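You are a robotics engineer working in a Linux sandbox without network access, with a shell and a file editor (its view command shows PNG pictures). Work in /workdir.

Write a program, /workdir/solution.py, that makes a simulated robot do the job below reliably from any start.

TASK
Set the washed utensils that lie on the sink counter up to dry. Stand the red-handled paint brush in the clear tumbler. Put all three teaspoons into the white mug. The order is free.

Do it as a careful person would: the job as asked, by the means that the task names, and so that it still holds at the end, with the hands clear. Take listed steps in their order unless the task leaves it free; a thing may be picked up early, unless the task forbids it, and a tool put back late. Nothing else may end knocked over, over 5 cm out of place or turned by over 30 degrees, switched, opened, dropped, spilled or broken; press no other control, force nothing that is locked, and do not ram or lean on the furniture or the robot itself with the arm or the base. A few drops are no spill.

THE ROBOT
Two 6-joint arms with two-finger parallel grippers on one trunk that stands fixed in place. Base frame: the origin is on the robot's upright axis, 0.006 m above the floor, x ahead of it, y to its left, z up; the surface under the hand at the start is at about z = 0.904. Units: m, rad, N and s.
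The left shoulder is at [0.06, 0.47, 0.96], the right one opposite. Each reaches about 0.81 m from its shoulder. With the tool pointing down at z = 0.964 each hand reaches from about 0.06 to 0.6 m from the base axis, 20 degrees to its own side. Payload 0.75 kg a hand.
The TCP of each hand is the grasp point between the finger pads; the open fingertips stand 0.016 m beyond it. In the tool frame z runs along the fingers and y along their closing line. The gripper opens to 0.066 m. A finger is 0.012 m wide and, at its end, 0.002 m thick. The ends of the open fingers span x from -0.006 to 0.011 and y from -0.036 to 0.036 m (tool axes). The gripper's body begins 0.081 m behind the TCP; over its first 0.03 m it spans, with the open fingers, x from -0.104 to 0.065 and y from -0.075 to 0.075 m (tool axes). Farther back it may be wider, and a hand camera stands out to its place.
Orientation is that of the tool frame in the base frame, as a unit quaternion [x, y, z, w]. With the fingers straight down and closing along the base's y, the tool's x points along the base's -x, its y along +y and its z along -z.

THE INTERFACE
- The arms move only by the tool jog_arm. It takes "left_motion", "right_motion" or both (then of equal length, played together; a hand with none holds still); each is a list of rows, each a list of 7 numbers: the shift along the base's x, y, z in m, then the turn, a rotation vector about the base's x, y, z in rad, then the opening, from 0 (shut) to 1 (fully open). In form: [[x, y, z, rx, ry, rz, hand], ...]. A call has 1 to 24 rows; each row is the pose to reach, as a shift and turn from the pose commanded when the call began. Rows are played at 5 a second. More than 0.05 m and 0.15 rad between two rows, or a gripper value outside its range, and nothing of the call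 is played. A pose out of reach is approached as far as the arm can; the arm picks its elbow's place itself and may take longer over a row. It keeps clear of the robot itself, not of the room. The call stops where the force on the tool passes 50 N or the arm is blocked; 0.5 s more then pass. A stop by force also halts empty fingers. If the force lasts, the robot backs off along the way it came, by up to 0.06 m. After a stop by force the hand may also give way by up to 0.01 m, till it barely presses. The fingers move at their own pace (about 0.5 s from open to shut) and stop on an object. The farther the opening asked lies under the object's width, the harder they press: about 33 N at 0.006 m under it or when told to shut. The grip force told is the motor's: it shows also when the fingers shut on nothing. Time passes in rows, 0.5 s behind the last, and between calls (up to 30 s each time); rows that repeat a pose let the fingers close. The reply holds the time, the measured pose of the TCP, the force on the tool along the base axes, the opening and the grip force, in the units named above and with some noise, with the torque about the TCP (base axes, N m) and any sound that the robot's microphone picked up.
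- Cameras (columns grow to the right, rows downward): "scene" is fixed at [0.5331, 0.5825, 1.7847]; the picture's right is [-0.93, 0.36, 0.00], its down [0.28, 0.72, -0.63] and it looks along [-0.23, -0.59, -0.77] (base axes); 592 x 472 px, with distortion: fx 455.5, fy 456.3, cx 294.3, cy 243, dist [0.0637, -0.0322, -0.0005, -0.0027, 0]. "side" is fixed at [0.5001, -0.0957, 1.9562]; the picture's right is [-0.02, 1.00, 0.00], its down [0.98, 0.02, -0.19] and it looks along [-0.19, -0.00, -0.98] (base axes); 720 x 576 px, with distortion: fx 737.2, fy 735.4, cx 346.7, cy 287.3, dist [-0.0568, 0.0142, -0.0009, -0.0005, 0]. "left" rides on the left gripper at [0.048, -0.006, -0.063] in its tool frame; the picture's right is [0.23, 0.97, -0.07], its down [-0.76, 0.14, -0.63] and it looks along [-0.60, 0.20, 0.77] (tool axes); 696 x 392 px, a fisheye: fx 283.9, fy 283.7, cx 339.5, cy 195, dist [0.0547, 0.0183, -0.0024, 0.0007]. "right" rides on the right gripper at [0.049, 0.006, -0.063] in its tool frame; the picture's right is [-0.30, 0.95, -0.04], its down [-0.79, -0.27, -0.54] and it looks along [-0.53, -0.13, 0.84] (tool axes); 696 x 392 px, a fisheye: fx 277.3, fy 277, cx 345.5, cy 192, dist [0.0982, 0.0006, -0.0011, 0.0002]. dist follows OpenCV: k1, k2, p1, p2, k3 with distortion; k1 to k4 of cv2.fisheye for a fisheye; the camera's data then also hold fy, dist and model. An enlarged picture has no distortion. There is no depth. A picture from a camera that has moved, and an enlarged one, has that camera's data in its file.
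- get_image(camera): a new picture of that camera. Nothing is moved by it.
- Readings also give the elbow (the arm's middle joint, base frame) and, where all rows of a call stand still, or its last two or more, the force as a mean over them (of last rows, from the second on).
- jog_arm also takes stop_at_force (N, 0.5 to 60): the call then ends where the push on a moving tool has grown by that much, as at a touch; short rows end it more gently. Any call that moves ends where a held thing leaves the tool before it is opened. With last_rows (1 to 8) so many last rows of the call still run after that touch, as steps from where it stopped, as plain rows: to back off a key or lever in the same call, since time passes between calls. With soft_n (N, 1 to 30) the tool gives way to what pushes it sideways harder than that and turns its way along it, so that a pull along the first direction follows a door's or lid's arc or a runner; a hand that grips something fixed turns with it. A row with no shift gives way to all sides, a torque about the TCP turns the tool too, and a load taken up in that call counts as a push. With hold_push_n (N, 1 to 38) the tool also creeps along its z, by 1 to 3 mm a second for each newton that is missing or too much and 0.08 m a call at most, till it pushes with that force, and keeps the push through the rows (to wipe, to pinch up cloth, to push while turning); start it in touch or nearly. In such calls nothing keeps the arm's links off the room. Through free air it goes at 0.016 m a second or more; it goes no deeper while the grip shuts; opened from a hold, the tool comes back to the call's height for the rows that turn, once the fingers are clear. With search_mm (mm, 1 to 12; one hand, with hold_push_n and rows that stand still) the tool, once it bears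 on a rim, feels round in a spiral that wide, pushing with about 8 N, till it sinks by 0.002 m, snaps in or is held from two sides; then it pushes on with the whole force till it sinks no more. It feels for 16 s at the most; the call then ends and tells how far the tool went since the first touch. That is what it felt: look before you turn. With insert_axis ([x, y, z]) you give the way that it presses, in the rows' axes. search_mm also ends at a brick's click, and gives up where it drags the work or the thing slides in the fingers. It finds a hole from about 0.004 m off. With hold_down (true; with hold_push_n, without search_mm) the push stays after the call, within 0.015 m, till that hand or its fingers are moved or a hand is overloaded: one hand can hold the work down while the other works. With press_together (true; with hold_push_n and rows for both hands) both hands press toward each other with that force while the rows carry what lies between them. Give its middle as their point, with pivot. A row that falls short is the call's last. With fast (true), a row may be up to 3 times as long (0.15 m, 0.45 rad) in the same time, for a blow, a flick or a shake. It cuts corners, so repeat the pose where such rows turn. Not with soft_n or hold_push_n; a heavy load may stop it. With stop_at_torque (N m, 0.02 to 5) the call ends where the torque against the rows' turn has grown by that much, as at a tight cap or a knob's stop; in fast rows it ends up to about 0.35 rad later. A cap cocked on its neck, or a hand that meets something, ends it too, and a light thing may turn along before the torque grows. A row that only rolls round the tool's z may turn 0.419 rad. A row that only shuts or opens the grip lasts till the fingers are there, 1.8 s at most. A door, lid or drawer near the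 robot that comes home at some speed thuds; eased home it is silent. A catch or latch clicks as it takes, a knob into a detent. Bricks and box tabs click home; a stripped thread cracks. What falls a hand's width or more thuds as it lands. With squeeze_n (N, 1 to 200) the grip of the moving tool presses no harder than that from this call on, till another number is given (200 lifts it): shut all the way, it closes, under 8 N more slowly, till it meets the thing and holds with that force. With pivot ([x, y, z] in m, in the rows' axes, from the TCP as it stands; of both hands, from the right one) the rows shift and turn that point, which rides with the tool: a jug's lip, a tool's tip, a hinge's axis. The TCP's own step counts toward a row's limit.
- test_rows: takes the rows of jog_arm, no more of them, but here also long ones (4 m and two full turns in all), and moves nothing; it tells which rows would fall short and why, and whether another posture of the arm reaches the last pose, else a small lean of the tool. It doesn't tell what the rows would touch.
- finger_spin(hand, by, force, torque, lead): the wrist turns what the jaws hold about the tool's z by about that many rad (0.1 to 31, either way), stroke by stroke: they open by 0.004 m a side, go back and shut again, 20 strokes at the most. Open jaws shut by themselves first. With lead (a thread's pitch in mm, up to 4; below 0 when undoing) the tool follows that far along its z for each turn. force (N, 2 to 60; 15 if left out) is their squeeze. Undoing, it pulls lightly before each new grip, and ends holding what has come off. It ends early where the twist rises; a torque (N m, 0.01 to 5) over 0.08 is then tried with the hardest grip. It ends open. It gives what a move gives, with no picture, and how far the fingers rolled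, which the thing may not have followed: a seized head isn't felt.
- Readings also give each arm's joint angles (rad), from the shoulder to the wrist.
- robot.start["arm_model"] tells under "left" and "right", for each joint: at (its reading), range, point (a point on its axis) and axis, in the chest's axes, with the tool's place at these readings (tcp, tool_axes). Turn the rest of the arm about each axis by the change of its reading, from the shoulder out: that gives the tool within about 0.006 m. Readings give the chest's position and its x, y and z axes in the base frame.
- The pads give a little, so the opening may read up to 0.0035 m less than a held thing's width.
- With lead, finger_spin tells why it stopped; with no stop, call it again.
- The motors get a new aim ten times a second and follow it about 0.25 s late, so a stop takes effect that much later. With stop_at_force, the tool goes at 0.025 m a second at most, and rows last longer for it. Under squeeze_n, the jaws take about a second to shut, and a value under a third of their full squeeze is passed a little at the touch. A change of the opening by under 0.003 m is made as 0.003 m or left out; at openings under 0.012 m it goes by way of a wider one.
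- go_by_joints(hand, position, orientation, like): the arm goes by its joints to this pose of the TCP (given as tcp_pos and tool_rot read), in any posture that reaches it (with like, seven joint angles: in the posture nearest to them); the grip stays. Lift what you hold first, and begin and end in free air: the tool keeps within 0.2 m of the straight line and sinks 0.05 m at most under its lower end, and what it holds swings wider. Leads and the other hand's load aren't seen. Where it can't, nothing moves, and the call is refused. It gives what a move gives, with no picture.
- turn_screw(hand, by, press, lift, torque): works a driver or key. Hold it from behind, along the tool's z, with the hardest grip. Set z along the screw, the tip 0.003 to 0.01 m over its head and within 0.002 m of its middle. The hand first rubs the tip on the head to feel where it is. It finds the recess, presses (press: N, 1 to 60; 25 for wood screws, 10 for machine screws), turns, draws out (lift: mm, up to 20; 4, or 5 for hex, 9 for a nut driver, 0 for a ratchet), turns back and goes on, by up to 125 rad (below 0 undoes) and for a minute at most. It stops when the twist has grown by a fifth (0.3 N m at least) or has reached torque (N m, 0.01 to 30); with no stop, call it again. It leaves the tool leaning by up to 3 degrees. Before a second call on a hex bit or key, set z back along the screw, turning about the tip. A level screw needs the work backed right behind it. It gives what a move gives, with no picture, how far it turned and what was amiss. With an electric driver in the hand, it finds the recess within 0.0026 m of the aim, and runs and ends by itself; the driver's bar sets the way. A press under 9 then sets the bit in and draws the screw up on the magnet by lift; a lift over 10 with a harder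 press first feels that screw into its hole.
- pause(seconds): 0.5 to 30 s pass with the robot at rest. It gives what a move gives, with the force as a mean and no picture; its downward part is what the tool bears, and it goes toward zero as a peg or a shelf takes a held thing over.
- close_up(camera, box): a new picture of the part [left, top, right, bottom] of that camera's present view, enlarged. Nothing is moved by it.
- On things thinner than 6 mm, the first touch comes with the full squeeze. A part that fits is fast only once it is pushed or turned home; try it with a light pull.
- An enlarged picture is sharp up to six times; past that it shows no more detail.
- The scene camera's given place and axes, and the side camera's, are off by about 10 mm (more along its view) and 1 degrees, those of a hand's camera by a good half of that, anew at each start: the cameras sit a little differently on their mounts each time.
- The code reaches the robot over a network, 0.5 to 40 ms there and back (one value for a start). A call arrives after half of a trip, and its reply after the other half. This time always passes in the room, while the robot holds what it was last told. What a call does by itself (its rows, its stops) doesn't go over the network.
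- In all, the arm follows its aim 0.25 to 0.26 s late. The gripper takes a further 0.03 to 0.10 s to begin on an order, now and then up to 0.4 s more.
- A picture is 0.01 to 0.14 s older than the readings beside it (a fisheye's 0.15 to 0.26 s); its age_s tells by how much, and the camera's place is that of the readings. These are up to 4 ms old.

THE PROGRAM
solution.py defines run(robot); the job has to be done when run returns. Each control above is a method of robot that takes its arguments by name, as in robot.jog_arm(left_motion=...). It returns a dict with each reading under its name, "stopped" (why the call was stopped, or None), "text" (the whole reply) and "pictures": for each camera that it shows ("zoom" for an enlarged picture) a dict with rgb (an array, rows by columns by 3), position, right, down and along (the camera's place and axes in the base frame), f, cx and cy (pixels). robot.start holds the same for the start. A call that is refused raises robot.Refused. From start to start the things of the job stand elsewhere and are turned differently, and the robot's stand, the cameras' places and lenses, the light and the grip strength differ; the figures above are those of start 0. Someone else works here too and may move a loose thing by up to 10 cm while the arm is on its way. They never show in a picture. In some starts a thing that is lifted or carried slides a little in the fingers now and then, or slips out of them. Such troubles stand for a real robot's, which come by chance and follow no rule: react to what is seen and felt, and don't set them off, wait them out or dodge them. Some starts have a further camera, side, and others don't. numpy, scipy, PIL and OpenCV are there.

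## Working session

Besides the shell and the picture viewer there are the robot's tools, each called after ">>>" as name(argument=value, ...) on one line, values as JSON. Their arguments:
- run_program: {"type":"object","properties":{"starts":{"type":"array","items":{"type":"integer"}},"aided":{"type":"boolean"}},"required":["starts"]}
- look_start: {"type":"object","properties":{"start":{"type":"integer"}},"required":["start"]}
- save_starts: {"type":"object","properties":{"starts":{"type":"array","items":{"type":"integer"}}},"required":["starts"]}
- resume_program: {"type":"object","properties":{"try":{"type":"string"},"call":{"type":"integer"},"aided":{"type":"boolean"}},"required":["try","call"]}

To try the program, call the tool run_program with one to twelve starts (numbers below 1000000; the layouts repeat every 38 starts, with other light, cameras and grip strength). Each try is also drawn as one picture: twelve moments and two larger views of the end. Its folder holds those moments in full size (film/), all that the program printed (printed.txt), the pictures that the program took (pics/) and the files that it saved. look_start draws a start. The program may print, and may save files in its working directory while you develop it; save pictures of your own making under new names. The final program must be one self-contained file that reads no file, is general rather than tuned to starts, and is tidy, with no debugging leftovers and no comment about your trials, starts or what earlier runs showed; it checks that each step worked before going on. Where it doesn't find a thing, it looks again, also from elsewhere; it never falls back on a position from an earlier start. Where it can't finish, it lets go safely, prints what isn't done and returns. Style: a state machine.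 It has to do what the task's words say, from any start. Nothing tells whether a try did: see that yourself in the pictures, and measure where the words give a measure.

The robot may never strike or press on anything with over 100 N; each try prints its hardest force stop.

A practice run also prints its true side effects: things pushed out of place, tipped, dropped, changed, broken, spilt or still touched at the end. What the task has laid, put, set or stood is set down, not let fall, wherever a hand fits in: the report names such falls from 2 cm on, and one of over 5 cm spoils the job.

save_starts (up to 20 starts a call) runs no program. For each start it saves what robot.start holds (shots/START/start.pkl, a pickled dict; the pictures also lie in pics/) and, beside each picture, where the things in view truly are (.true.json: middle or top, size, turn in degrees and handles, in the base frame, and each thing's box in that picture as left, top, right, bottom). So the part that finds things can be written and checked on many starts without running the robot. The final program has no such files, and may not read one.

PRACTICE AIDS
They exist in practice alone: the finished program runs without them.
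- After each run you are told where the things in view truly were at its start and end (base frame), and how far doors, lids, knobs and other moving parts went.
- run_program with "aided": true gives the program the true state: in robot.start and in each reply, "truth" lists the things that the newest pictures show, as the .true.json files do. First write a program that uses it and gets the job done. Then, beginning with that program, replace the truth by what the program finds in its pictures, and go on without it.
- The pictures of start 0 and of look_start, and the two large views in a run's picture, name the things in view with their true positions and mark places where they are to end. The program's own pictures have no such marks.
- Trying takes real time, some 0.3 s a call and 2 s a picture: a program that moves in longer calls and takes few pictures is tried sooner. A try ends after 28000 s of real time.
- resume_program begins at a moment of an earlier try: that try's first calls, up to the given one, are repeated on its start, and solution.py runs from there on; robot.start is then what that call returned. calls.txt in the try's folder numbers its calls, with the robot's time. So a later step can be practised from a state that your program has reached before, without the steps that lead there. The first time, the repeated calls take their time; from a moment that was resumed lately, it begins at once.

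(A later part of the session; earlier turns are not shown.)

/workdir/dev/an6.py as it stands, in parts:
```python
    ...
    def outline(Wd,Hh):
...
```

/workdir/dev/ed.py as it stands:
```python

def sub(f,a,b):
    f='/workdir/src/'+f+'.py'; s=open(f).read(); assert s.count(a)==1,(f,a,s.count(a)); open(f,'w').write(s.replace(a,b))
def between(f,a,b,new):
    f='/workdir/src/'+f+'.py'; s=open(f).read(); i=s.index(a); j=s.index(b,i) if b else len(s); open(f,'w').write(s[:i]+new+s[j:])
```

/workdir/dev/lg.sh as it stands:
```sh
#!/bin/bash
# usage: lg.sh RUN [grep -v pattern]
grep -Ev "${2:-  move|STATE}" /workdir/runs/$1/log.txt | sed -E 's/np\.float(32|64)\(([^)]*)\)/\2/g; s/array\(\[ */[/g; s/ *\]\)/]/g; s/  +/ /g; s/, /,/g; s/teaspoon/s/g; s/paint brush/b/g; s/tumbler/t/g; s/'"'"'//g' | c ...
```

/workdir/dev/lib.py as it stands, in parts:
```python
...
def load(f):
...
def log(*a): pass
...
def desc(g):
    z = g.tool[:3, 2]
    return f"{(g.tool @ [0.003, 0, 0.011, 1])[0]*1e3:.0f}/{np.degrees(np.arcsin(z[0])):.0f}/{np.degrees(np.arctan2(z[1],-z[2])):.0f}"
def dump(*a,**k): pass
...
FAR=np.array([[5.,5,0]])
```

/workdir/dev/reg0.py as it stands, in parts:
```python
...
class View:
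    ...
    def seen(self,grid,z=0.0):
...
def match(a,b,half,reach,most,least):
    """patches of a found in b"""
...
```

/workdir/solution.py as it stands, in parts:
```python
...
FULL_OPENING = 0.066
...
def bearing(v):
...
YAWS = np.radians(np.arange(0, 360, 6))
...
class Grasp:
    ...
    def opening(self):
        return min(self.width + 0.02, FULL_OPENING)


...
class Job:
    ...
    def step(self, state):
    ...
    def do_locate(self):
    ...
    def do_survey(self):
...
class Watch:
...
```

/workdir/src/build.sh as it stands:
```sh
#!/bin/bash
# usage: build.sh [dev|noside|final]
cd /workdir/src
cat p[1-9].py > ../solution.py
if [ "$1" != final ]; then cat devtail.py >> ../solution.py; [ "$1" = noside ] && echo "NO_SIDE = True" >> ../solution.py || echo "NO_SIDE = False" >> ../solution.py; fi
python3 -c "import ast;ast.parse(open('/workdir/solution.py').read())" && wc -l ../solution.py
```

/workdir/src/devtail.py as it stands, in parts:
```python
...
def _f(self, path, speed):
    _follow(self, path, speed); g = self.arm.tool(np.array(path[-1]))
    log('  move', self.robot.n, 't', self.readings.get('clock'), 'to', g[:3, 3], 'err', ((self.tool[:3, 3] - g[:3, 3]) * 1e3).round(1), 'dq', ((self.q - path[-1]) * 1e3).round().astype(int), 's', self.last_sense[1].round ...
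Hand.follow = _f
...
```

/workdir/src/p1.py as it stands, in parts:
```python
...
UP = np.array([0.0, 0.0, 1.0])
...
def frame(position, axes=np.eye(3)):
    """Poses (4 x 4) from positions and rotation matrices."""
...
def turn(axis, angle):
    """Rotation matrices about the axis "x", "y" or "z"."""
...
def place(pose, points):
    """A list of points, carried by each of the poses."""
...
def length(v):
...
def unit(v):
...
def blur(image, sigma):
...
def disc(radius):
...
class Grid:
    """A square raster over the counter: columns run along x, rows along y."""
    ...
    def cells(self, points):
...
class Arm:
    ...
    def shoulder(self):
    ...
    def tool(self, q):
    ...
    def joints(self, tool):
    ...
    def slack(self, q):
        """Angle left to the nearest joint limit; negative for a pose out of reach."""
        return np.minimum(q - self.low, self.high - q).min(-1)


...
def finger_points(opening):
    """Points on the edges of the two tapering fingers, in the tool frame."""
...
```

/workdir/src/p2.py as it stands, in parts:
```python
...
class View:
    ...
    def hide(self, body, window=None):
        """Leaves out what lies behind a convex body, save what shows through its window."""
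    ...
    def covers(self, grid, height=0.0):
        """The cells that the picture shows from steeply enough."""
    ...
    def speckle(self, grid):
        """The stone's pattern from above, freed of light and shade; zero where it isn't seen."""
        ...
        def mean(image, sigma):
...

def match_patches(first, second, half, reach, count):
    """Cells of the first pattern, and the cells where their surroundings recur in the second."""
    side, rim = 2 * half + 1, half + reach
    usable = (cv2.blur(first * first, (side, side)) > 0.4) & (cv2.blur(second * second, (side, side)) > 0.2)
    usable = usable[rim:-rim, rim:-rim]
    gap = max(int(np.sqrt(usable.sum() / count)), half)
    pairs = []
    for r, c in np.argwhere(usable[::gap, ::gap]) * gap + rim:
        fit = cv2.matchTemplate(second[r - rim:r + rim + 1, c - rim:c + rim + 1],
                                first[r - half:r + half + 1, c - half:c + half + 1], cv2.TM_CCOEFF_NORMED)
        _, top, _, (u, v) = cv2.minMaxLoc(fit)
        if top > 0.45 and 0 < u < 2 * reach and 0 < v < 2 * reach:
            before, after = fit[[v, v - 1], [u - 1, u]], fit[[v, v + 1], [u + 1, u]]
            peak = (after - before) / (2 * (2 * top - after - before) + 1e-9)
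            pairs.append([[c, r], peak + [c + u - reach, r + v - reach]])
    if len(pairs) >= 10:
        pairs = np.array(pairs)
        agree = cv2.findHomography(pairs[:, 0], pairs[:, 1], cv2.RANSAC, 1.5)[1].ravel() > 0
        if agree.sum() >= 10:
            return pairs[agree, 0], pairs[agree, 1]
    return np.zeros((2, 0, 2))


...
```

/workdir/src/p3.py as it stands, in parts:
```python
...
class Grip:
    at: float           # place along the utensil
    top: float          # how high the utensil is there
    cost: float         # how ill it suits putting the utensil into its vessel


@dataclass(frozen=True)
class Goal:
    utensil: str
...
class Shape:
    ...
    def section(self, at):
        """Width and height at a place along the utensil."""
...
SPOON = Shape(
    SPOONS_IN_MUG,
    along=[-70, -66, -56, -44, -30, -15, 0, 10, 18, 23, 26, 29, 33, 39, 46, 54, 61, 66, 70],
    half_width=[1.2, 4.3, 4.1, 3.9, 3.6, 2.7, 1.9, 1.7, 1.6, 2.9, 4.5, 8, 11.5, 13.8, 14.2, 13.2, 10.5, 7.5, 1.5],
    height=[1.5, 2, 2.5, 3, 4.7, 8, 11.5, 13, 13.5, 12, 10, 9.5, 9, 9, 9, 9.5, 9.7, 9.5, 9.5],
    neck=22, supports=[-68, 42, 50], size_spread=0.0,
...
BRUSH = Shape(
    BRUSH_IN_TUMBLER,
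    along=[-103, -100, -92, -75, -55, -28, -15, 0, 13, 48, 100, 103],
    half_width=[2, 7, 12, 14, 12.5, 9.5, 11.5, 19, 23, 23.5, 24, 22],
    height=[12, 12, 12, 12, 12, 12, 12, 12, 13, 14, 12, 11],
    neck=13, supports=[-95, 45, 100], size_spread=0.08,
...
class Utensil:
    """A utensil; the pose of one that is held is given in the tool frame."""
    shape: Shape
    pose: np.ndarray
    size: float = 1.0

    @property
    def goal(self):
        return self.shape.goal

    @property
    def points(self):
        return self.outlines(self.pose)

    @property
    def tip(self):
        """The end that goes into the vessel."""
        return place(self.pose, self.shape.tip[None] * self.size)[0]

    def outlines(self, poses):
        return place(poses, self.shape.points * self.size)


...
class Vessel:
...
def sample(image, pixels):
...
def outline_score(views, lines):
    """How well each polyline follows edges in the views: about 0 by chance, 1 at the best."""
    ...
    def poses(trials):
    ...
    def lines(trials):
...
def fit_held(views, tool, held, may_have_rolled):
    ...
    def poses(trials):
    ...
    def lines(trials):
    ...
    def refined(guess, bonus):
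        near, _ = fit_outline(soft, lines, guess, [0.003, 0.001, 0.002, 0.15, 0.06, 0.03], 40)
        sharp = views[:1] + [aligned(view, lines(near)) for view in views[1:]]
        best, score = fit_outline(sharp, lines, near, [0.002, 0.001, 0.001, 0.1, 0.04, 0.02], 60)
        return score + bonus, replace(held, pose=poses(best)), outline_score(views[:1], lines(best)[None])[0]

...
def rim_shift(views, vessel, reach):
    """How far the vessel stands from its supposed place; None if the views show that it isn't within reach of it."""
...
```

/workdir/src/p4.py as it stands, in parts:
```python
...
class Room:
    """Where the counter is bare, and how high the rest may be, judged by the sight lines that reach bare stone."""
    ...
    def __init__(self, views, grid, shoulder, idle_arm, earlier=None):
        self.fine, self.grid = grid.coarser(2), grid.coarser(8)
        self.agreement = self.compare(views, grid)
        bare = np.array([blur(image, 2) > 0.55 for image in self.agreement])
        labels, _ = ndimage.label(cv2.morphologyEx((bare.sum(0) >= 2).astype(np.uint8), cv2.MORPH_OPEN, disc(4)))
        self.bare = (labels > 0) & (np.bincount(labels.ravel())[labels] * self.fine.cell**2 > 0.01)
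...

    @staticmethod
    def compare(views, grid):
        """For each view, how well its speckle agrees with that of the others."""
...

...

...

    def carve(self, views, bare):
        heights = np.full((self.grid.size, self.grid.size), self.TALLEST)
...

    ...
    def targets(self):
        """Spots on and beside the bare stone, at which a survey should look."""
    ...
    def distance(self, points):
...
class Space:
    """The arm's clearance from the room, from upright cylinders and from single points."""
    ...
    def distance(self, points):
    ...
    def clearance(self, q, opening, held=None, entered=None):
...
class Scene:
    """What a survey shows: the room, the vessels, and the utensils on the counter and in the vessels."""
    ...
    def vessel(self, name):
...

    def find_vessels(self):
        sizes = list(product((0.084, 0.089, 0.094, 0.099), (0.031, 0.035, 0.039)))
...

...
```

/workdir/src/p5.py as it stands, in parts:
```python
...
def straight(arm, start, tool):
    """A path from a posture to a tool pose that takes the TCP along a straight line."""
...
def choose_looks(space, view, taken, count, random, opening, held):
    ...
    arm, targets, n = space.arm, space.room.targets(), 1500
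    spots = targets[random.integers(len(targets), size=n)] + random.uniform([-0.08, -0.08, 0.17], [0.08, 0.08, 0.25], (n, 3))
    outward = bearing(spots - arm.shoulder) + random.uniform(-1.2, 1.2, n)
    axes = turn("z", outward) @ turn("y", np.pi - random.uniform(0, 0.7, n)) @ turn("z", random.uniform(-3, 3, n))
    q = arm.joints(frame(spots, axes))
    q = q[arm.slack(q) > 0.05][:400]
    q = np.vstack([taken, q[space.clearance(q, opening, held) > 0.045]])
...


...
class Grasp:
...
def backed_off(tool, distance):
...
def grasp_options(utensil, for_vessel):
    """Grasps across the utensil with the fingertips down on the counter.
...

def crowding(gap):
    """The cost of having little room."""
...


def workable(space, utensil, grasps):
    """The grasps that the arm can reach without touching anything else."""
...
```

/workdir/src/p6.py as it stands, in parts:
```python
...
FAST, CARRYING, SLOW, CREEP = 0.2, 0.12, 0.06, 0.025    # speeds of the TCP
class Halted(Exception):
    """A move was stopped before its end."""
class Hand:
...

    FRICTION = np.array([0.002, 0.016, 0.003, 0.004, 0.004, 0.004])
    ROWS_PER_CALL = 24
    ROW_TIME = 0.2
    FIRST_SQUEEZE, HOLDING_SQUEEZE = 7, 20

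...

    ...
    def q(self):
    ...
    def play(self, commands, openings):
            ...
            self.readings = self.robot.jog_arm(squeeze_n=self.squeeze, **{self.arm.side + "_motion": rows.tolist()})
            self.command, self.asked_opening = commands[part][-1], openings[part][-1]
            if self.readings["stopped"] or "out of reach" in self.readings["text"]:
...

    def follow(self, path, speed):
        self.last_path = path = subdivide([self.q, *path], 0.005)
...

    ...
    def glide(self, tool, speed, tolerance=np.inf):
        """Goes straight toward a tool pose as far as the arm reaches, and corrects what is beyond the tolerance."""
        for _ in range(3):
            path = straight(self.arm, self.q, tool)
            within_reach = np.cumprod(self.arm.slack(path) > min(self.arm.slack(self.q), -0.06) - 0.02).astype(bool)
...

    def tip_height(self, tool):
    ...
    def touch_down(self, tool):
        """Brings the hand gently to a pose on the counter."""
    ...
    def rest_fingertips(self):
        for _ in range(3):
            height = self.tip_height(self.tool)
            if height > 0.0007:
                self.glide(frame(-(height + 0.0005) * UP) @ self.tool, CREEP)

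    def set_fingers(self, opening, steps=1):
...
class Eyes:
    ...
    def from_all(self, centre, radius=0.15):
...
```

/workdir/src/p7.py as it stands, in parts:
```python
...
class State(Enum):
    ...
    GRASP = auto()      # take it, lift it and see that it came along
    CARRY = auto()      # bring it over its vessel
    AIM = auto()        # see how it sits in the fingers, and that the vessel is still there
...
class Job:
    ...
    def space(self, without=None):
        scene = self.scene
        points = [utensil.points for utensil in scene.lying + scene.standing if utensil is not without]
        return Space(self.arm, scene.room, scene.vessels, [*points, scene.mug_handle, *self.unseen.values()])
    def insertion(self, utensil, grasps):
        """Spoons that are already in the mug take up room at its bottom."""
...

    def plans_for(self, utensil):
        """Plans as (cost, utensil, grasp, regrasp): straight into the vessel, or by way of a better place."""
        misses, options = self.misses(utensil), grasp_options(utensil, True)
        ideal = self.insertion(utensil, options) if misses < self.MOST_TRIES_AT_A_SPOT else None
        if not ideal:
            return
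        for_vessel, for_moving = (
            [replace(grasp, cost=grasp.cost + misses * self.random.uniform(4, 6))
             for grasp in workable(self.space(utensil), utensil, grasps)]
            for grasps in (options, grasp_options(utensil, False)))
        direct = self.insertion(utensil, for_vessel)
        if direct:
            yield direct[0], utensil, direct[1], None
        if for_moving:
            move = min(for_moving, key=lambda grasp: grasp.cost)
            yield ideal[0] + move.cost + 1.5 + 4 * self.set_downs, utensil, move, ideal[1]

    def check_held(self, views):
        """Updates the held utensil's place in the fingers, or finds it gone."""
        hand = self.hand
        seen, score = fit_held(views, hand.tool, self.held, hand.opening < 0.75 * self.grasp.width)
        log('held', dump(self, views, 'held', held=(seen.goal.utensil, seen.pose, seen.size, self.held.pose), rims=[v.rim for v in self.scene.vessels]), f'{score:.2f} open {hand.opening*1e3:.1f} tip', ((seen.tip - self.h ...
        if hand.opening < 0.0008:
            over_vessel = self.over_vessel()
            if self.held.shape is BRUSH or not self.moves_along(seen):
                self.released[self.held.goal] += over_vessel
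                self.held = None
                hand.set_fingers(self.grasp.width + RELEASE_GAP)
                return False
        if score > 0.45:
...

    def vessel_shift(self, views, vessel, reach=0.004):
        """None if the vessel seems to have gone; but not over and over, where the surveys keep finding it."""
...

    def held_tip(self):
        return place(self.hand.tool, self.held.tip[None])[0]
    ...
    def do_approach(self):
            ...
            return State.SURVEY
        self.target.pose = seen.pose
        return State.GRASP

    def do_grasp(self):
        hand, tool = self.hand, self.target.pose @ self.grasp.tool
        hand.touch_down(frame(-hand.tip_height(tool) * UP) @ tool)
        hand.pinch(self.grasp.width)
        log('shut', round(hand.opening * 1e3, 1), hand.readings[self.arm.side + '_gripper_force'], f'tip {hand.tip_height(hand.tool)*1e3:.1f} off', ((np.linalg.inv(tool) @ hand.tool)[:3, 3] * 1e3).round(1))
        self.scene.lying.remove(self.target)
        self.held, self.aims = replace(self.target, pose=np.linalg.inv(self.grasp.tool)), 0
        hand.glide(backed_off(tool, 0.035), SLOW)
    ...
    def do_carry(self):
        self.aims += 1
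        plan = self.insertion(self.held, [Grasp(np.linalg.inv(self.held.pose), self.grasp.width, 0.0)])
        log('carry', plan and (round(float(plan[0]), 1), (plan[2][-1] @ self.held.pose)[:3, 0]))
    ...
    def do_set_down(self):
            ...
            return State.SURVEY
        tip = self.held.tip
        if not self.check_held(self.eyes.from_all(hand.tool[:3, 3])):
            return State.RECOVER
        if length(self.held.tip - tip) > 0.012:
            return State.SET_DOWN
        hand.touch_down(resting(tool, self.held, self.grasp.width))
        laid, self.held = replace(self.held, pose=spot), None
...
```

```bash
cd /workdir/dev && cp -r ../src ../src_v021 && python3 - <<'E'
from ed import *
# A: keep away from the shoulder's axis; keep the record of the command near the readings
sub('p1','''        """Angle left to the nearest joint limit; negative for a pose out of reach."""
        return np.minimum(q - self.low, self.high - q).min(-1)''','''        """Angle left to the nearest limit; negative for a pose out of reach or with the wrist over the shoulder."""
        outreach = self.upper * np.sin(q[..., 1]) + self.fore * np.sin(q[..., 1] + q[..., 2])
        return np.minimum(np.minimum(q - self.low, self.high - q).min(-1), (outreach - 0.13) / self.upper)''')
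sub('p5','''    spots = targets[random.integers(len(targets), size=n)] + random.uniform([-0.08, -0.08, 0.17], [0.08, 0.08, 0.25], (n, 3))
''','''    spots = random.choice(targets, n) + random.uniform([-0.08, -0.08, 0.17], [0.08, 0.08, 0.25], (n, 3))
''')
sub('p5','''    q = q[arm.slack(q) > 0.05][:400]''','''    q = q[(arm.slack(q) > 0.05) & (length((spots - arm.shoulder)[:, :2]) > 0.22)][:400]''')
sub('p6','''    ROWS_PER_CALL = 24
''','''    MOST_LEAD = 0.07    # how far a joint's command can lie ahead of its reading
    ROWS_PER_CALL = 24
''')
between('p6','            self.command, self.asked_opening = commands[part][-1]','    def follow(','''            trouble = self.readings["stopped"] or "out of reach" in self.readings["text"] and "out of reach"
            reading, self.asked_opening = self.q - self.calibration.offsets, openings[part][-1]
            self.command = self.q + lead if trouble else commands[part][-1]
            if trouble or part.stop >= len(commands):
                self.command = np.clip(self.command, reading - self.MOST_LEAD, reading + self.MOST_LEAD)
            if trouble:
                raise Halted(trouble)

''')
# F: do not push on where something lies under the fingers
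sub('p6','''        for _ in range(3):
            path = straight(''','''        for _ in range(2):
            path = straight(''')
sub('p6','''            height = self.tip_height(self.tool)
''','''            height = self.tip_height(self.tool)
            if height > 0.008:
                raise Halted("something lies under the fingers")
''')
sub('p3','''    @property
    def tip(self):
        """The end that goes into the vessel."""''','''    @property
    def body(self):
        """The outline, filled with points."""
        return place(self.pose, np.vstack([self.shape.points * [1, part, 1] for part in (1, 0.6, 0.2)]) * self.size)

    @property
    def tip(self):
        """The end that goes into the vessel."""''')
sub('p7','points = [utensil.points for utensil in scene.lying + scene.standing if utensil is not without]','points = [utensil.body for utensil in scene.lying + scene.standing if utensil is not without]')
# C: a long slide in the fingers is unlikely
sub('p3','''        return score + bonus, replace(held, pose=poses(best)), outline_score(views[:1], lines(best)[None])[0]''','''        rating = score + bonus - (best[0] / 0.1) ** 2
        return rating, replace(held, pose=poses(best)), outline_score(views[:1], lines(best)[None])[0]''')
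# B: is the spot still bare?
between('p4','    @staticmethod\n    def compare','    def carve(','')
sub('p4','''        self.agreement = self.compare(views, grid)
''','''        patterns = np.array([view.speckle(grid) for view in views])
        self.agreement = np.array([likeness(own, others)[::2, ::2]
                                   for own, others in zip(patterns, patterns.sum(0) - patterns)])
''')
sub('p2','def match_patches(','''def likeness(first, second):
    """How well two patterns agree around each cell: 0 by chance, 1 at the best."""
    both, one, other = (blur(image, 3.2) for image in (first * second, first * first, second * second))
    return both / np.sqrt((one + 0.1) * (other + 0.1))


def match_patches(''')
sub('p4','''    def find_vessels(self):''','''    def still_bare(self, views, line):
        """Whether new views still show the stone that the survey showed in and around an outline."""
        grid = Grid(line.mean(0), 0.15, self.grid.cell / 2)
        before = sum(view.speckle(grid) for view in self.views)
        covered = np.array([cv2.erode(view.covers(grid), disc(3)) > 0 for view in views])
        same = covered & np.array([likeness(view.speckle(grid), before) > 0.3 for view in views])
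        was_bare = sample(self.stone, self.grid.cells(grid.points()).astype(np.float32)) > 0.7
        inside = cv2.fillPoly(np.zeros(before.shape, np.uint8), [np.round(grid.cells(line)).astype(np.int32)], 1)
        log('bare', (was_bare & covered.any(0) & ~same.any(0))[cv2.dilate(inside, disc(5)) > 0].mean().round(2))
        return (was_bare & covered.any(0) & ~same.any(0))[cv2.dilate(inside, disc(5)) > 0].mean() < 0.1

    def find_vessels(self):''')
E
cat > t32.py <<'E'
from lib import *
import re,lib
lib.log=lambda *a: print(a[1],end=' ')
for lf in sorted(glob.glob('/workdir/runs/021_*/log.txt')+glob.glob('/workdir/runs/018_*/log.txt')):
    run=lf[:-8]; last=None; st=None
    for l in open(lf):
        if 'STATE' in l: st=l.split()[2]
        m=re.match(r'\s*\d+ (survey|held) (\d+)',l)
        if m and m[1]=='survey': last=int(m[2])
        if m and m[1]=='held' and st=='SET_DOWN':
            d=load(f'{run}/{int(m[2]):03d}_held.pkl'); s=load(f'{run}/{last:03d}_survey.pkl'); h=d['held']; T=d['arm'].tool(d['q'])
            u=Utensil(SPOON if h[0]=='teaspoon' else BRUSH,h[1],h[2]); line=place(backed_off(T,-0.035),u.points)*[1,1,0]
            S=Scene.__new__(Scene); S.views=s['views']; R=Room(S.views,s['grid'],s['arm'].shoulder,FAR); S.grid=R.fine; S.stone=np.clip(np.sort(R.agreement,0)[-3:].mean(0),0,1)
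            for v in d['views']:
                for part in (u.shape.handle,u.shape.head): v.hide(place(T@u.pose,part*u.size))
            S.still_bare(d['views'],line); print(run[14:],m[2],h[0][0])
E
OMP_NUM_THREADS=1 python3 t32.py | sort -r | head -8
```

```text
0.36 021_start46 4 t
0.18 021_start64 14 t
0.13 021_start73 30 p
0.13 018_start29 9 t
0.11 021_start46 9 t
0.07 021_start73 24 p
0.05 021_start40 4 t
0.03 021_start39 31 t
```

```bash
cd /workdir/dev && python3 - <<'E'
from ed import *
sub('p4','.mean() < 0.1\n','.mean() < 0.2\n')
sub('p6','''            self.command = self.q + lead if trouble else commands[part][-1]
            if trouble or part.stop >= len(commands):
                self.command = np.clip(self.command, reading - self.MOST_LEAD, reading + self.MOST_LEAD)
''','''            command = self.q + lead if trouble else commands[part][-1]
            self.command = np.clip(command, reading - self.MOST_LEAD, reading + self.MOST_LEAD)
''')
sub('devtail',"'s', self.last_sense[1].round(1),","'lead', np.abs(self.command - self.q + self.calibration.offsets).max().round(3),")
sub('p5','''    cost: float

    @property
    def opening''','''    cost: float
    pulls: bool = False     # the fingertips only drag the utensil over the counter

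    @property
    def opening''')
sub('p5','''def crowding(gap):''','''def pulled(tool):
    """Where a pull from this pose ends."""
    return frame(-0.06 * unit(tool[:3, 2] * [1, 1, 0])) @ tool


def pull_options(space, utensil):
    """Ways to drag a far utensil nearer: with the fingertips behind it, or else pressing on it."""
    options = []
    for grip, lean, flip, behind in product(utensil.shape.grips, np.radians([25, -25, 33, -33, 40, -40]),
                                            (np.pi / 2, -np.pi / 2), (True, False)):
        at, top, width = utensil.size * np.array([grip.at, grip.top, utensil.shape.section(grip.at)[0]])
        tips = [at, np.sign(lean) * (width / 2 + top), 0.002] if behind else [at, 0, top - 0.004]
        tool = frame(tips, turn("x", lean) @ turn("z", flip) @ turn("y", np.pi))
        tool = tool @ frame(-min(finger_points(0.0)[0], key=lambda point: tool[2, :3] @ point) * [1, 0, 1])
        start, end = utensil.pose @ tool, pulled(utensil.pose @ tool)
        before, after = (length(pose[:3, 3] - space.arm.shoulder) for pose in (start, end))
        if before > max(0.62, after + 0.03):
            gap = min(space.distance(utensil.outlines(end @ np.linalg.inv(tool))).min(),
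                      space.clearance(space.arm.joints(end[None]), 0.02).min())
            if gap > 0:
                options.append(Grasp(tool, 0.0, (6.5 if behind else 7.5) + abs(lean), True))
    return options


def crowding(gap):''')
sub('p7','''    CARRY = auto() ''','''    PULL = auto()       # drag it nearer, if it lies too far off for a good grasp
    CARRY = auto() ''')
between('p7','    def plans_for(','    def check_held(','''    def plans_for(self, utensil):
        """Plans as (cost, utensil, grasp, regrasp): straight into the vessel, or by way of a better place.

        After a failure, chance brings other grasps to the fore.
        """
        space, misses, options = self.space(utensil), self.misses(utensil), grasp_options(utensil, True)
        ideal = self.insertion(utensil, options) if misses < self.MOST_TRIES_AT_A_SPOT else None
        if not ideal:
            return
        chance = 2 * (misses + max(self.set_downs - 1, 0))
        for_vessel, for_moving = (
            [replace(grasp, cost=grasp.cost + 4 * misses + self.random.uniform(0, chance))
             for grasp in workable(space, utensil, grasps)]
            for grasps in (options, grasp_options(utensil, False) + pull_options(space, utensil)))
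        direct = self.insertion(utensil, for_vessel)
        if direct:
            yield direct[0], utensil, direct[1], None
        if for_moving:
            move = min(for_moving, key=lambda grasp: grasp.cost)
            yield ideal[0] + move.cost + 1.5 + 4 * self.set_downs, utensil, move, ideal[1]

    def present_grasps(self):
        """The grasp as it is, and as it was meant, if that gives the utensil nearly the same direction."""
        actual, tip = np.linalg.inv(self.held.pose), self.held.tip[None]
        meant = frame((place(actual, tip) - place(self.grasp.tool, tip))[0]) @ self.grasp.tool
        grasps = [Grasp(actual, self.grasp.width, 0.0), Grasp(meant, self.grasp.width, 2.0)]
        return grasps if length(actual[0, :3] - meant[0, :3]) < 0.1 else grasps[:1]

''')
sub('p7','plan = self.insertion(self.held, [Grasp(np.linalg.inv(self.held.pose), self.grasp.width, 0.0)])','plan = self.insertion(self.held, self.present_grasps())')
between('p7','    def vessel_shift(','    def held_tip(','''    def alarm(self):
        """Something seems to have been moved. True unless the surveys keep finding all in its place."""
        self.alarms += 1
        return self.alarms <= self.MOST_ALARMS

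    def vessel_shift(self, views, vessel, reach=0.004):
        """None if the vessel has gone from its place."""
        shift = rim_shift(views, vessel, reach)
        return np.zeros(3) if shift is None and not self.alarm() else shift

''')
sub('p7','''        self.target.pose = seen.pose
        return State.GRASP
''','''        self.target.pose = seen.pose
        return State.PULL if self.grasp.pulls else State.GRASP

    def do_pull(self):
        hand, tool = self.hand, self.target.pose @ self.grasp.tool
        hand.touch_down(tool)
        hand.glide(pulled(hand.tool), CREEP)
        hand.glide(frame(0.04 * UP) @ hand.tool, SLOW)
        return State.SURVEY
''')
sub('p7','''        tip = self.held.tip
        if not self.check_held(self.eyes.from_all(hand.tool[:3, 3])):
            return State.RECOVER
        if length(self.held.tip - tip) > 0.012:
            return State.SET_DOWN
''','''        tip, views = self.held.tip, self.eyes.from_all(hand.tool[:3, 3])
        if not self.check_held(views):
            return State.RECOVER
        if length(self.held.tip - tip) > 0.012:
            return State.SET_DOWN
        for view, part in product(views, (self.held.shape.handle, self.held.shape.head)):
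            view.hide(place(hand.tool @ self.held.pose, part * self.held.size))
        if not self.scene.still_bare(views, self.held.outlines(spot)) and self.alarm():
            return State.SURVEY
''')
sub('devtail',"""return f"{(g.tool""","""return 'PULL' * g.pulls + f"{(g.tool""")
E
cat > t33.py <<'E'
from lib import *
for f in ['021_start45/020_survey.pkl','021_start45/025_survey.pkl']+[x[14:] for x in sorted(glob.glob('/workdir/runs/021_start39/*survey.pkl'))[2:4]]+['021_start46/016_survey.pkl']:
    d=load('/workdir/runs/'+f); V=d['views']; S=Scene(V,Room(V,d['grid'],d['arm'].shoulder,FAR),[],0)
    for u in S.lying:
        sp=Space(d['arm'],S.room,S.vessels,[o.body for o in S.lying+S.standing if o is not u]+[S.mug_handle]); t=time.time(); P=pull_options(sp,u); t=time.time()-t
        print(f[9:15],u.goal.utensil,length((u.pose[:3,3]-d['arm'].shoulder)[:2]).round(3),len(P),f'{t:.2f}',[(desc(g),round(float(g.cost),1)) for G in (P,grasp_options(u,False)) for g in sorted(workable(sp,u,G),key=lambda g:g.cost)[:3]])
E
OMP_NUM_THREADS=1 python3 t33.py
```

```text
45/020 paint brush 0.698 22 0.02 [('28/0/-40', 8.2), ('-27/-10/-35', 17.1), ('-27/-10/-35', 18.7)]
45/025 paint brush 0.713 21 0.02 []
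39/028 paint brush 0.518 0 0.01 [('29/0/0', 0.5), ('-29/0/0', 0.5), ('30/10/0', 0.6)]
39/028 teaspoon 0.635 48 0.05 [('-22/0/25', 6.9), ('-12/0/25', 6.9), ('-12/0/25', 6.9), ('-6/-30/7', 2.0), ('-6/-20/14', 2.4), ('-12/-20/14', 2.8)]
39/036 paint brush 0.518 0 0.01 [('29/0/0', 0.5), ('-29/0/0', 0.5), ('30/10/0', 0.6)]
39/036 teaspoon 0.733 41 0.05 [('-5/20/-42', 14.2), ('-13/20/-42', 15.6)]
39/036 teaspoon 0.473 0 0.01 [('-6/-10/0', 0.9), ('-6/-10/7', 1.2), ('-12/-10/7', 1.5)]
46/016 paint brush 0.481 0 0.01 [('30/0/0', 0.5), ('-30/0/0', 0.5), ('30/10/0', 0.6)]
46/016 teaspoon 0.647 0 0.05 [('-5/-10/-35', 8.6), ('-5/-10/-35', 8.7), ('-5/-20/-35', 9.0)]
```

```bash
cd /workdir/dev && python3 - <<'E'
from ed import *
between('p5','def pull_options(','def crowding(','''def pull_options(space, utensil):
    """Ways to drag a far utensil nearer with shut fingers: from behind it, or else by pressing on it."""
    away = (utensil.pose[:3, 3] - space.arm.shoulder) @ utensil.pose[:3, :3]
    options, far_side = [], np.sign(away[1])
    for grip, lean, twist, behind in product(utensil.shape.grips if length(away) > 0.62 else [],
                                             np.radians([30, 38, 45]), YAWS[::15], (True, False)):
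        at, top, width = utensil.size * np.array([grip.at, grip.top, utensil.shape.section(grip.at)[0]])
        aside, height = (width / 2 + top, 0.002) if behind else (-width / 4, top - 0.004)
        tool = frame([at, far_side * aside, height], turn("z", bearing(away)) @ turn("y", np.pi - lean) @ turn("z", twist))
        tool = tool @ frame(-min(np.vstack(finger_points(0.0)), key=tool[2, :3].dot))
        end = pulled(utensil.pose @ tool)
        if min(space.distance(utensil.outlines(end @ np.linalg.inv(tool))).min(),
               space.clearance(space.arm.joints(end[None]), 0.0).min()) > 0:
            options.append(Grasp(tool, 0.0, (6.0 if behind else 7.0) + lean + grip.cost / 5, True))
    return options


''')
sub('p5','return min(self.width + 0.02, FULL_OPENING)','return 0.0 if self.pulls else min(self.width + 0.02, FULL_OPENING)')
E
OMP_NUM_THREADS=1 python3 t33.py; cat > pull.py <<'E'

def run(robot):
    j = Job(Watch(robot)); j.do_locate(); j.do_survey()
    for k, behind in enumerate((False, True, False)):
        opts = [(g.cost - 100 * length(u.pose[:3, 3] - j.arm.shoulder), u, g) for u in j.scene.lying for g in workable(j.space(u), u, pull_options(j.space(u), u))
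                if (place(g.tool, np.vstack(finger_points(0.0)))[:, 2].min().round(5) == 0.002) == behind]
        if not opts: print('none', behind); continue
        _, j.target, j.grasp = min(opts, key=lambda o: o[0]); u = j.target
        s = j.step(State.APPROACH)
        if s is State.PULL: s = j.step(s)
        if s is State.RECOVER: j.step(s)
        j.do_survey(); v = min(j.scene.lying, key=lambda v: length(v.pose[:3, 3] - u.pose[:3, 3]) + (v.goal is not u.goal))
        print(u.goal.utensil, 'behind' if behind else 'top', desc(j.grasp), [(length(w.pose[:3, 3] - j.arm.shoulder).round(3), np.degrees(bearing(w.pose[:3, 0])).round()) for w in (u, v)])
E
cd .. && src/build.sh dev && cat dev/pull.py >> solution.py
```

```text
45/020 paint brush 0.698 33 0.03 [('28/4/-38', 7.7), ('23/4/-38', 7.7), ('23/4/-38', 7.7), ('-27/-10/-35', 17.1), ('-27/-10/-35', 18.7)]
45/025 paint brush 0.713 32 0.03 [('23/3/-38', 7.7), ('33/3/-45', 7.8), ('28/3/-38', 8.3)]
39/028 paint brush 0.518 0 0.00 [('29/0/0', 0.5), ('-29/0/0', 0.5), ('30/10/0', 0.6)]
39/028 teaspoon 0.635 91 0.10 [('-23/-13/27', 6.5), ('-18/-13/27', 6.5), ('-18/-13/27', 6.5), ('-6/-30/7', 2.0), ('-6/-20/14', 2.4), ('-12/-20/14', 2.8)]
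39/036 paint brush 0.518 0 0.00 [('29/0/0', 0.5), ('-29/0/0', 0.5), ('30/10/0', 0.6)]
39/036 teaspoon 0.733 47 0.08 [('-27/19/-42', 6.8), ('-17/19/-42', 7.8), ('-27/19/-42', 7.8), ('-5/20/-42', 14.2), ('-13/20/-42', 15.6)]
39/036 teaspoon 0.473 0 0.00 [('-6/-10/0', 0.9), ('-6/-10/7', 1.2), ('-12/-10/7', 1.5)]
46/016 paint brush 0.481 0 0.00 [('30/0/0', 0.5), ('-30/0/0', 0.5), ('30/10/0', 0.6)]
46/016 teaspoon 0.647 0 0.09 [('-5/-10/-35', 8.6), ('-5/-10/-35', 8.7), ('-5/-20/-35', 9.0)]
1780 ../solution.py
```

>>> run_program(starts=[45,7,39], aided=true)

```text
start 45: the program ran to its end; ended at 35 s after 26 calls; force stops 0; side effects: none; picture: runs/022_start45/film.png
truly, at the start (base frame, m): teaspoon middle [0.533, -0.171, 0.921], turned -67.0 degrees; transfer-wrapped mug middle [0.572, 0.0, 0.961], turned -94.0 degrees; teaspoon middle [0.599, -0.147, 0.921], turned -91.0 degrees; teaspoon middle [0.427, -0.127, 0.921], turned 108.0 degrees; paint brush middle [0.691, -0.187, 0.922], turned 108.0 degrees; tumbler middle [0.554, -0.357, 0.956], turned -105.0 degrees
truly, at the end (base frame, m): teaspoon middle [0.533, -0.171, 0.921], turned -67.0 degrees; transfer-wrapped mug middle [0.572, 0.0, 0.961], turned -94.0 degrees; teaspoon middle [0.599, -0.147, 0.921], turned -91.0 degrees; teaspoon middle [0.427, -0.127, 0.921], turned 108.0 degrees; paint brush middle [0.691, -0.187, 0.922], turned 108.0 degrees; tumbler middle [0.554, -0.357, 0.956], turned -105.0 degrees; tall steel canister lid middle [0.733, -0.402, 1.193], turned -134.0 degrees; tall steel canister middle [0.733, -0.402, 1.058], turned -134.0 degrees; jar of cloves middle [0.673, 0.035, 0.96], turned 158.0 degrees
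truly, parts that move: spoon drawer slides from 0 (shut) to 351 (open) mm: 0 at the start, 0 to 0 on the way, 0 at the end; microwave door turns from 0 (shut) to 100 (open) degrees: 0 at the start, 0 to 0 on the way, 0 at the end
none False
none True
none False

start 7: the program ran to its end; ended at 36 s after 25 calls; force stops 0; side effects: none; picture: runs/022_start7/film.png
truly, at the start (base frame, m): teaspoon middle [0.533, -0.171, 0.921], turned -67.0 degrees; transfer-wrapped mug middle [0.572, 0.0, 0.961], turned -94.0 degrees; teaspoon middle [0.599, -0.147, 0.921], turned -91.0 degrees; teaspoon middle [0.427, -0.127, 0.921], turned 108.0 degrees; paint brush middle [0.691, -0.187, 0.922], turned 108.0 degrees; tumbler middle [0.554, -0.357, 0.956], turned -105.0 degrees
truly, at the end (base frame, m): teaspoon middle [0.533, -0.171, 0.921], turned -67.0 degrees; transfer-wrapped mug middle [0.572, 0.0, 0.961], turned -94.0 degrees; teaspoon middle [0.599, -0.147, 0.921], turned -91.0 degrees; teaspoon middle [0.427, -0.127, 0.921], turned 108.0 degrees; paint brush middle [0.691, -0.187, 0.922], turned 108.0 degrees; tumbler middle [0.554, -0.357, 0.956], turned -105.0 degrees; tall steel canister lid middle [0.733, -0.402, 1.193], turned -134.0 degrees; tall steel canister middle [0.733, -0.402, 1.058], turned -134.0 degrees; chalkboard sign middle [0.849, -0.218, 1.085], turned -119.0 degrees; jar of cloves middle [0.673, 0.035, 0.96], turned 158.0 degrees; paper towel roll middle [0.592, -0.617, 1.335], turned -174.0 degrees; spoon drawer middle [0.584, -0.215, 0.758], slid to 0.0 (shut 0.0, open 0.351); terracotta pot middle [0.848, 0.023, 1.043], turned -158.0 degrees; terracotta pot middle [0.848, 0.023, 1.001], turned -158.0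 degrees; terracotta pot middle [0.848, 0.023, 0.959], turned -158.0 degrees
truly, parts that move: spoon drawer slides from 0 (shut) to 351 (open) mm: 0 at the start, 0 to 0 on the way, 0 at the end; microwave door turns from 0 (shut) to 100 (open) degrees: 0 at the start, 0 to 0 on the way, 0 at the end
none False
none True
none False

start 39: the program ran to its end; ended at 147 s after 83 calls; force stops 0; side effects: none; picture: runs/022_start39/film.png
truly, at the start (base frame, m): teaspoon middle [0.514, -0.042, 0.922], turned -75.0 degrees; transfer-wrapped mug middle [0.573, 0.099, 0.962], turned 26.0 degrees; teaspoon middle [0.587, -0.114, 0.922], turned -82.0 degrees; teaspoon middle [0.693, -0.098, 0.922], turned 94.0 degrees; paint brush middle [0.476, -0.157, 0.924], turned 103.0 degrees; tumbler middle [0.61, -0.297, 0.96], turned -165.0 degrees
truly, at the end (base frame, m): teaspoon middle [0.502, -0.048, 0.923], turned -84.0 degrees; transfer-wrapped mug middle [0.573, 0.099, 0.962], turned 26.0 degrees; teaspoon middle [0.54, -0.143, 0.923], turned -65.0 degrees; teaspoon middle [0.71, -0.039, 0.923], turned 95.0 degrees; paint brush middle [0.476, -0.157, 0.924], turned 103.0 degrees; tumbler middle [0.61, -0.297, 0.96], turned -165.0 degrees; tall steel canister lid middle [0.755, -0.31, 1.187], turned -124.0 degrees; tall steel canister middle [0.755, -0.31, 1.056], turned -124.0 degrees; paper towel roll middle [0.583, -0.547, 1.345], turned -175.0 degrees; microwave door middle [0.526, -0.671, 1.066], turned to 0.0 degrees (shut 0.0, open 100.0); spoon drawer middle [0.519, -0.151, 0.76], slid to 0.067 (shut 0.0, open 0.351)
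truly, parts that move: spoon drawer slides from 0 (shut) to 351 (open) mm: 67 at the start, 67 to 67 on the way, 67 at the end; microwave door turns from 0 (shut) to 100 (open) degrees: 0 at the start, 0 to 0 on the way, 0 at the end
teaspoon top PULL-10/18/-42 [(np.float64(0.736), np.float64(95.0)), (np.float64(0.781), np.float64(95.0))]
teaspoon behind PULL-23/-12/28 [(np.float64(0.636), np.float64(-80.0)), (np.float64(0.582), np.float64(-64.0))]
none False
```

```bash
cd /workdir/dev && W=150 ./lg.sh 022_start39 'rim|spoons| move' | head -14; W=170 ./lg.sh 022_start39 'rim|spoons' | grep -A7 'STATE PULL' | head -20; sed -i 's/pull_options(j.space(u), u))$/pull_options(Space(j.arm, j.scene.room, j.scene.vessels), u))/' pull.py; cd ..; src/build.sh dev; sed -i 's/length(away) > 0.62/length(away) > 0.5/' solution.py; cat dev/pull.py >> solution.py
```

```text
 68 survey 1 [(b,[0.468,-0.15]),(s,[0.504,-0.031]),(s,[0.579,-0.103]),(s,[0.685,-0.085])] [] [(jar,[0.75,0.06]),(mug,[0.544,0.102]),(t,[0.605,-0.286])
 68 STATE APPROACH 26
 92 hover 2 0.78 [0.6 1.1]
 92 STATE PULL 32
 166 survey 3 [(b,[0.468,-0.15]),(s,[0.504,-0.031]),(s,[0.579,-0.103]),(s,[0.701,-0.026])] [] [(jar,[0.75,0.06]),(mug,[0.544,0.102]),(t,[0.605,-0.286]
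 167 STATE APPROACH 55
 196 hover 4 0.70 [-0.7 -1.1]
 196 STATE PULL 60
 291 survey 5 [(b,[0.468,-0.15]),(s,[0.533,-0.134]),(s,[0.492,-0.038]),(s,[0.701,-0.026])] [] [(jar,[0.749,0.06]),(mug,[0.544,0.104]),(t,[0.605,-0.286
 92 STATE PULL 32
 95 move 33 t 64.1 to [ 0.661 -0.106 0.04 ] err [0.4 1.4 1.7] dq [ -2 1 -4 16 -3 -11] lead 0.042 F [-24.0,-15.7,-2.6]
 98 move 34 t 65.4 to [ 0.671 -0.1 0.028] err [-1.3 -0.6 -1.9] dq [ 1 -6 17 -7 -8 8] lead 0.029 F [-25.6,-16.9,-2.9]
 101 move 35 t 67.0 to [ 0.678 -0.096 0.02 ] err [-0.6 -0.3 0.7] dq [ 1 -5 8 -7 -3 9] lead 0.024 F [-26.9,-16.5,-3.2]
 107 move 36 t 71.1 to [ 0.626 -0.128 0.02 ] err [ 1.7 3.8 -3.2] dq [ 1 17 -20 17 4 -18] lead 0.041 F [21.1,12.4,-2.2]
 111 move 37 t 72.8 to [ 0.628 -0.124 0.057] err [-0.8 -1.5 -3.6] dq [ 0 4 -1 -7 12 1] lead 0.045 F [1.3,0.0,-9.1]
 121 move 42 t 77.4 to [0.396 0.024 0.206] err [3.4 1.7 7.3] dq [ 5 25 -64 -26 30 18] lead 0.069 F [-11.9,-20.1,-12.5]
 127 move 44 t 80.0 to [ 0.431 -0.197 0.229] err [-2.3 0.2 -2.4] dq [ -3 -25 38 19 -37 -17] lead 0.043 F [11.6,15.2,6.3]
--
 196 STATE PULL 60
 199 move 61 t 114.2 to [ 0.571 -0.089 0.044] err [ 1. -2.1 0.1] dq [-2 -3 6 -5 -4 0] lead 0.042 F [-19.4,-15.1,-4.2]
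 201 move 62 t 115.5 to [ 0.578 -0.085 0.03 ] err [-1.6 0.7 -0.6] dq [ 5 -1 4 -9 1 10] lead 0.045 F [-18.3,-15.5,-1.8]
 204 move 63 t 117.0 to [ 0.583 -0.081 0.02 ] err [-1.3 1. 0.2] dq [ 2 0 -1 2 4 -3] lead 0.044 F [-16.8,-12.1,-1.0]
 214 move 64 t 120.9 to [ 0.533 -0.115 0.02 ] err [ 4.1 1.7 -1.3] dq [ -4 13 -15 9 -5 -9] lead 0.026 F [17.7,14.5,-0.1]
 218 move 65 t 122.7 to [ 0.537 -0.113 0.059] err [-1.7 -1.2 -1.3] dq [ 0 -1 4 0 7 -3] lead 0.033 F [-0.4,0.5,-7.0]
 236 move 70 t 129.3 to [ 0.475 -0.306 0.23 ] err [ 1.5 -1.5 9. ] dq [ 13 18 -48 -40 42 18] lead 0.043 F [2.5,0.5,-6.9]
 242 move 72 t 132.0 to [ 0.488 -0.089 0.247] err [ 2.2 -1.5 2.7] dq [ -2 -21 33 -6 -34 9] lead 0.028 F [-20.8,-14.5,-15.2]
1780 ../solution.py
```

>>> run_program(starts=[45,7,73,46], aided=true)

```text
start 45: the program ran to its end; ended at 181 s after 112 calls; force stops 0; side effects: none; picture: runs/023_start45/film.png
truly, at the start (base frame, m): teaspoon middle [0.533, -0.171, 0.921], turned -67.0 degrees; transfer-wrapped mug middle [0.572, 0.0, 0.961], turned -94.0 degrees; teaspoon middle [0.599, -0.147, 0.921], turned -91.0 degrees; teaspoon middle [0.427, -0.127, 0.921], turned 108.0 degrees; paint brush middle [0.691, -0.187, 0.922], turned 108.0 degrees; tumbler middle [0.554, -0.357, 0.956], turned -105.0 degrees
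truly, at the end (base frame, m): teaspoon middle [0.483, -0.198, 0.921], turned -73.0 degrees; transfer-wrapped mug middle [0.572, 0.0, 0.961], turned -94.0 degrees; teaspoon middle [0.546, -0.164, 0.921], turned -73.0 degrees; teaspoon middle [0.427, -0.127, 0.921], turned 108.0 degrees; paint brush middle [0.606, -0.227, 0.922], turned 110.0 degrees; tumbler middle [0.554, -0.357, 0.956], turned -105.0 degrees; tall steel canister middle [0.733, -0.402, 1.058], turned -134.0 degrees; tall steel canister lid middle [0.733, -0.402, 1.193], turned -134.0 degrees; chalkboard sign middle [0.849, -0.218, 1.085], turned -119.0 degrees; paper towel roll middle [0.592, -0.617, 1.335], turned -174.0 degrees; spoon drawer middle [0.584, -0.215, 0.758], slid to 0.0 (shut 0.0, open 0.351); microwave door middle [0.539, -0.742, 1.065], turned to 0.0 degrees (shut 0.0, open 100.0); jar of cloves middle [0.673, 0.035, 0.96], turned 158.0 degrees
truly, parts that move: spoon drawer slides from 0 (shut) to 351 (open) mm: 0 at the start, 0 to 0 on the way, 0 at the end; microwave door turns from 0 (shut) to 100 (open) degrees: 0 at the start, 0 to 0 on the way, 0 at the end
paint brush top PULL28/4/-38 [(np.float64(0.7), np.float64(107.0)), (np.float64(0.655), np.float64(113.0))]
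paint brush behind PULL23/1/-38 [(np.float64(0.655), np.float64(112.0)), (np.float64(0.603), np.float64(115.0))]
teaspoon top PULL-7/-10/28 [(np.float64(0.555), np.float64(-78.0)), (np.float64(0.582), np.float64(-74.0))]

start 7: the program ran to its end; ended at 189 s after 110 calls; force stops 0; side effects: none; picture: runs/023_start7/film.png
truly, at the start (base frame, m): teaspoon middle [0.533, -0.171, 0.921], turned -67.0 degrees; transfer-wrapped mug middle [0.572, 0.0, 0.961], turned -94.0 degrees; teaspoon middle [0.599, -0.147, 0.921], turned -91.0 degrees; teaspoon middle [0.427, -0.127, 0.921], turned 108.0 degrees; paint brush middle [0.691, -0.187, 0.922], turned 108.0 degrees; tumbler middle [0.554, -0.357, 0.956], turned -105.0 degrees
truly, at the end (base frame, m): teaspoon middle [0.532, -0.173, 0.921], turned -72.0 degrees; transfer-wrapped mug middle [0.572, 0.0, 0.961], turned -94.0 degrees; teaspoon middle [0.565, -0.223, 0.921], turned -65.0 degrees; teaspoon middle [0.427, -0.127, 0.921], turned 108.0 degrees; paint brush middle [0.597, -0.23, 0.922], turned 113.0 degrees; tumbler middle [0.554, -0.357, 0.956], turned -105.0 degrees; tall steel canister lid middle [0.733, -0.402, 1.193], turned -134.0 degrees; tall steel canister middle [0.733, -0.402, 1.058], turned -134.0 degrees; paper towel roll middle [0.592, -0.617, 1.335], turned -174.0 degrees; microwave door middle [0.539, -0.742, 1.065], turned to 0.0 degrees (shut 0.0, open 100.0); chalkboard sign middle [0.849, -0.218, 1.085], turned -119.0 degrees; spoon drawer middle [0.584, -0.215, 0.758], slid to 0.0 (shut 0.0, open 0.351)
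truly, parts that move: spoon drawer slides from 0 (shut) to 351 (open) mm: 0 at the start, 0 to 0 on the way, 0 at the end; microwave door turns from 0 (shut) to 100 (open) degrees: 0 at the start, 0 to 0 on the way, 0 at the end
paint brush top PULL28/4/-38 [(np.float64(0.701), np.float64(107.0)), (np.float64(0.647), np.float64(109.0))]
paint brush behind PULL23/3/-38 [(np.float64(0.648), np.float64(108.0)), (np.float64(0.595), np.float64(114.0))]
teaspoon top PULL-30/-8/37 [(np.float64(0.564), np.float64(-72.0)), (np.float64(0.565), np.float64(-73.0))]

start 73: the program ran to its end; ended at 37 s after 25 calls; force stops 0; side effects: none; picture: runs/023_start73/film.png
truly, at the start (base frame, m): teaspoon middle [0.362, -0.262, 0.924], turned -101.0 degrees; transfer-wrapped mug middle [0.457, 0.004, 0.964], turned 168.0 degrees; teaspoon middle [0.512, -0.168, 0.924], turned 92.0 degrees; teaspoon middle [0.348, -0.066, 0.924], turned -68.0 degrees; paint brush middle [0.588, -0.201, 0.925], turned 75.0 degrees; tumbler middle [0.494, -0.294, 0.962], turned -5.0 degrees; tall steel canister lid middle [0.658, -0.383, 1.197], turned 160.0 degrees; tap spout middle [0.672, 0.6, 1.19], turned to 0.0 degrees (shut 0.0, open 60.0); tall steel canister middle [0.658, -0.383, 1.062], turned 160.0 degrees; paper towel roll middle [0.506, -0.622, 1.347], turned -174.0 degrees
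truly, at the end (base frame, m): teaspoon middle [0.362, -0.262, 0.924], turned -101.0 degrees; transfer-wrapped mug middle [0.457, 0.004, 0.964], turned 168.0 degrees; teaspoon middle [0.512, -0.168, 0.924], turned 92.0 degrees; teaspoon middle [0.348, -0.066, 0.924], turned -68.0 degrees; paint brush middle [0.588, -0.201, 0.925], turned 75.0 degrees; tumbler middle [0.494, -0.294, 0.962], turned -5.0 degrees; jar of cloves middle [0.594, -0.012, 0.966], turned -145.0 degrees; tap spout middle [0.672, 0.6, 1.19], turned to 0.0 degrees (shut 0.0, open 60.0); tall steel canister lid middle [0.658, -0.383, 1.197], turned 160.0 degrees; tall steel canister middle [0.658, -0.383, 1.062], turned 160.0 degrees; spoon drawer middle [0.499, -0.221, 0.762], slid to 0.0 (shut 0.0, open 0.351); terracotta pot middle [0.784, 0.028, 1.049], turned 145.0 degrees; terracotta pot middle [0.784, 0.028, 1.006], turned 145.0 degrees
truly, parts that move: tap spout turns from 0 (shut) to 60 (open) degrees: 0 at the start, 0 to 0 on the way, 0 at the end; spoon drawer slides from 0 (shut) to 351 (open) mm: 0 at the start, 0 to 0 on the way, 0 at the end; microwave door turns from 0 (shut) to 100 (open) degrees: 0 at the start, 0 to 0 on the way, 0 at the end
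none False
none True
none False

start 46: the program ran to its end; ended at 183 s after 111 calls; force stops 0; side effects: none; picture: runs/023_start46/film.png
truly, at the start (base frame, m): teaspoon middle [0.495, -0.171, 0.918], turned 106.0 degrees; transfer-wrapped mug middle [0.501, -0.348, 0.958], turned -176.0 degrees; teaspoon middle [0.545, -0.192, 0.918], turned -69.0 degrees; teaspoon middle [0.676, -0.271, 0.918], turned 97.0 degrees; paint brush middle [0.399, -0.231, 0.919], turned -91.0 degrees; tumbler middle [0.467, 0.001, 0.957], turned -74.0 degrees
truly, at the end (base frame, m): teaspoon middle [0.479, -0.176, 0.918], turned 92.0 degrees; transfer-wrapped mug middle [0.501, -0.348, 0.958], turned -176.0 degrees; teaspoon middle [0.519, -0.212, 0.918], turned -35.0 degrees; teaspoon middle [0.676, -0.271, 0.918], turned 97.0 degrees; paint brush middle [0.399, -0.231, 0.919], turned -91.0 degrees; tumbler middle [0.467, 0.001, 0.957], turned -74.0 degrees; jar of cloves middle [0.661, 0.015, 0.962], turned 125.0 degrees; spoon drawer middle [0.484, -0.244, 0.756], slid to 0.0593 (shut 0.0, open 0.351); chalkboard sign middle [0.791, -0.21, 1.064], turned -109.0 degrees
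truly, parts that move: spoon drawer slides from 0 (shut) to 351 (open) mm: 59.3 at the start, 59.3 to 59.3 on the way, 59.3 at the end; microwave door turns from 0 (shut) to 100 (open) degrees: 0 at the start, 0 to 0 on the way, 0 at the end
teaspoon top PULL-22/-4/30 [(np.float64(0.561), np.float64(-69.0)), (np.float64(0.565), np.float64(-73.0))]
teaspoon behind PULL-22/-6/29 [(np.float64(0.564), np.float64(-72.0)), (np.float64(0.524), np.float64(-35.0))]
teaspoon top PULL-7/13/27 [(np.float64(0.523), np.float64(-34.0)), (np.float64(0.527), np.float64(-35.0))]
```

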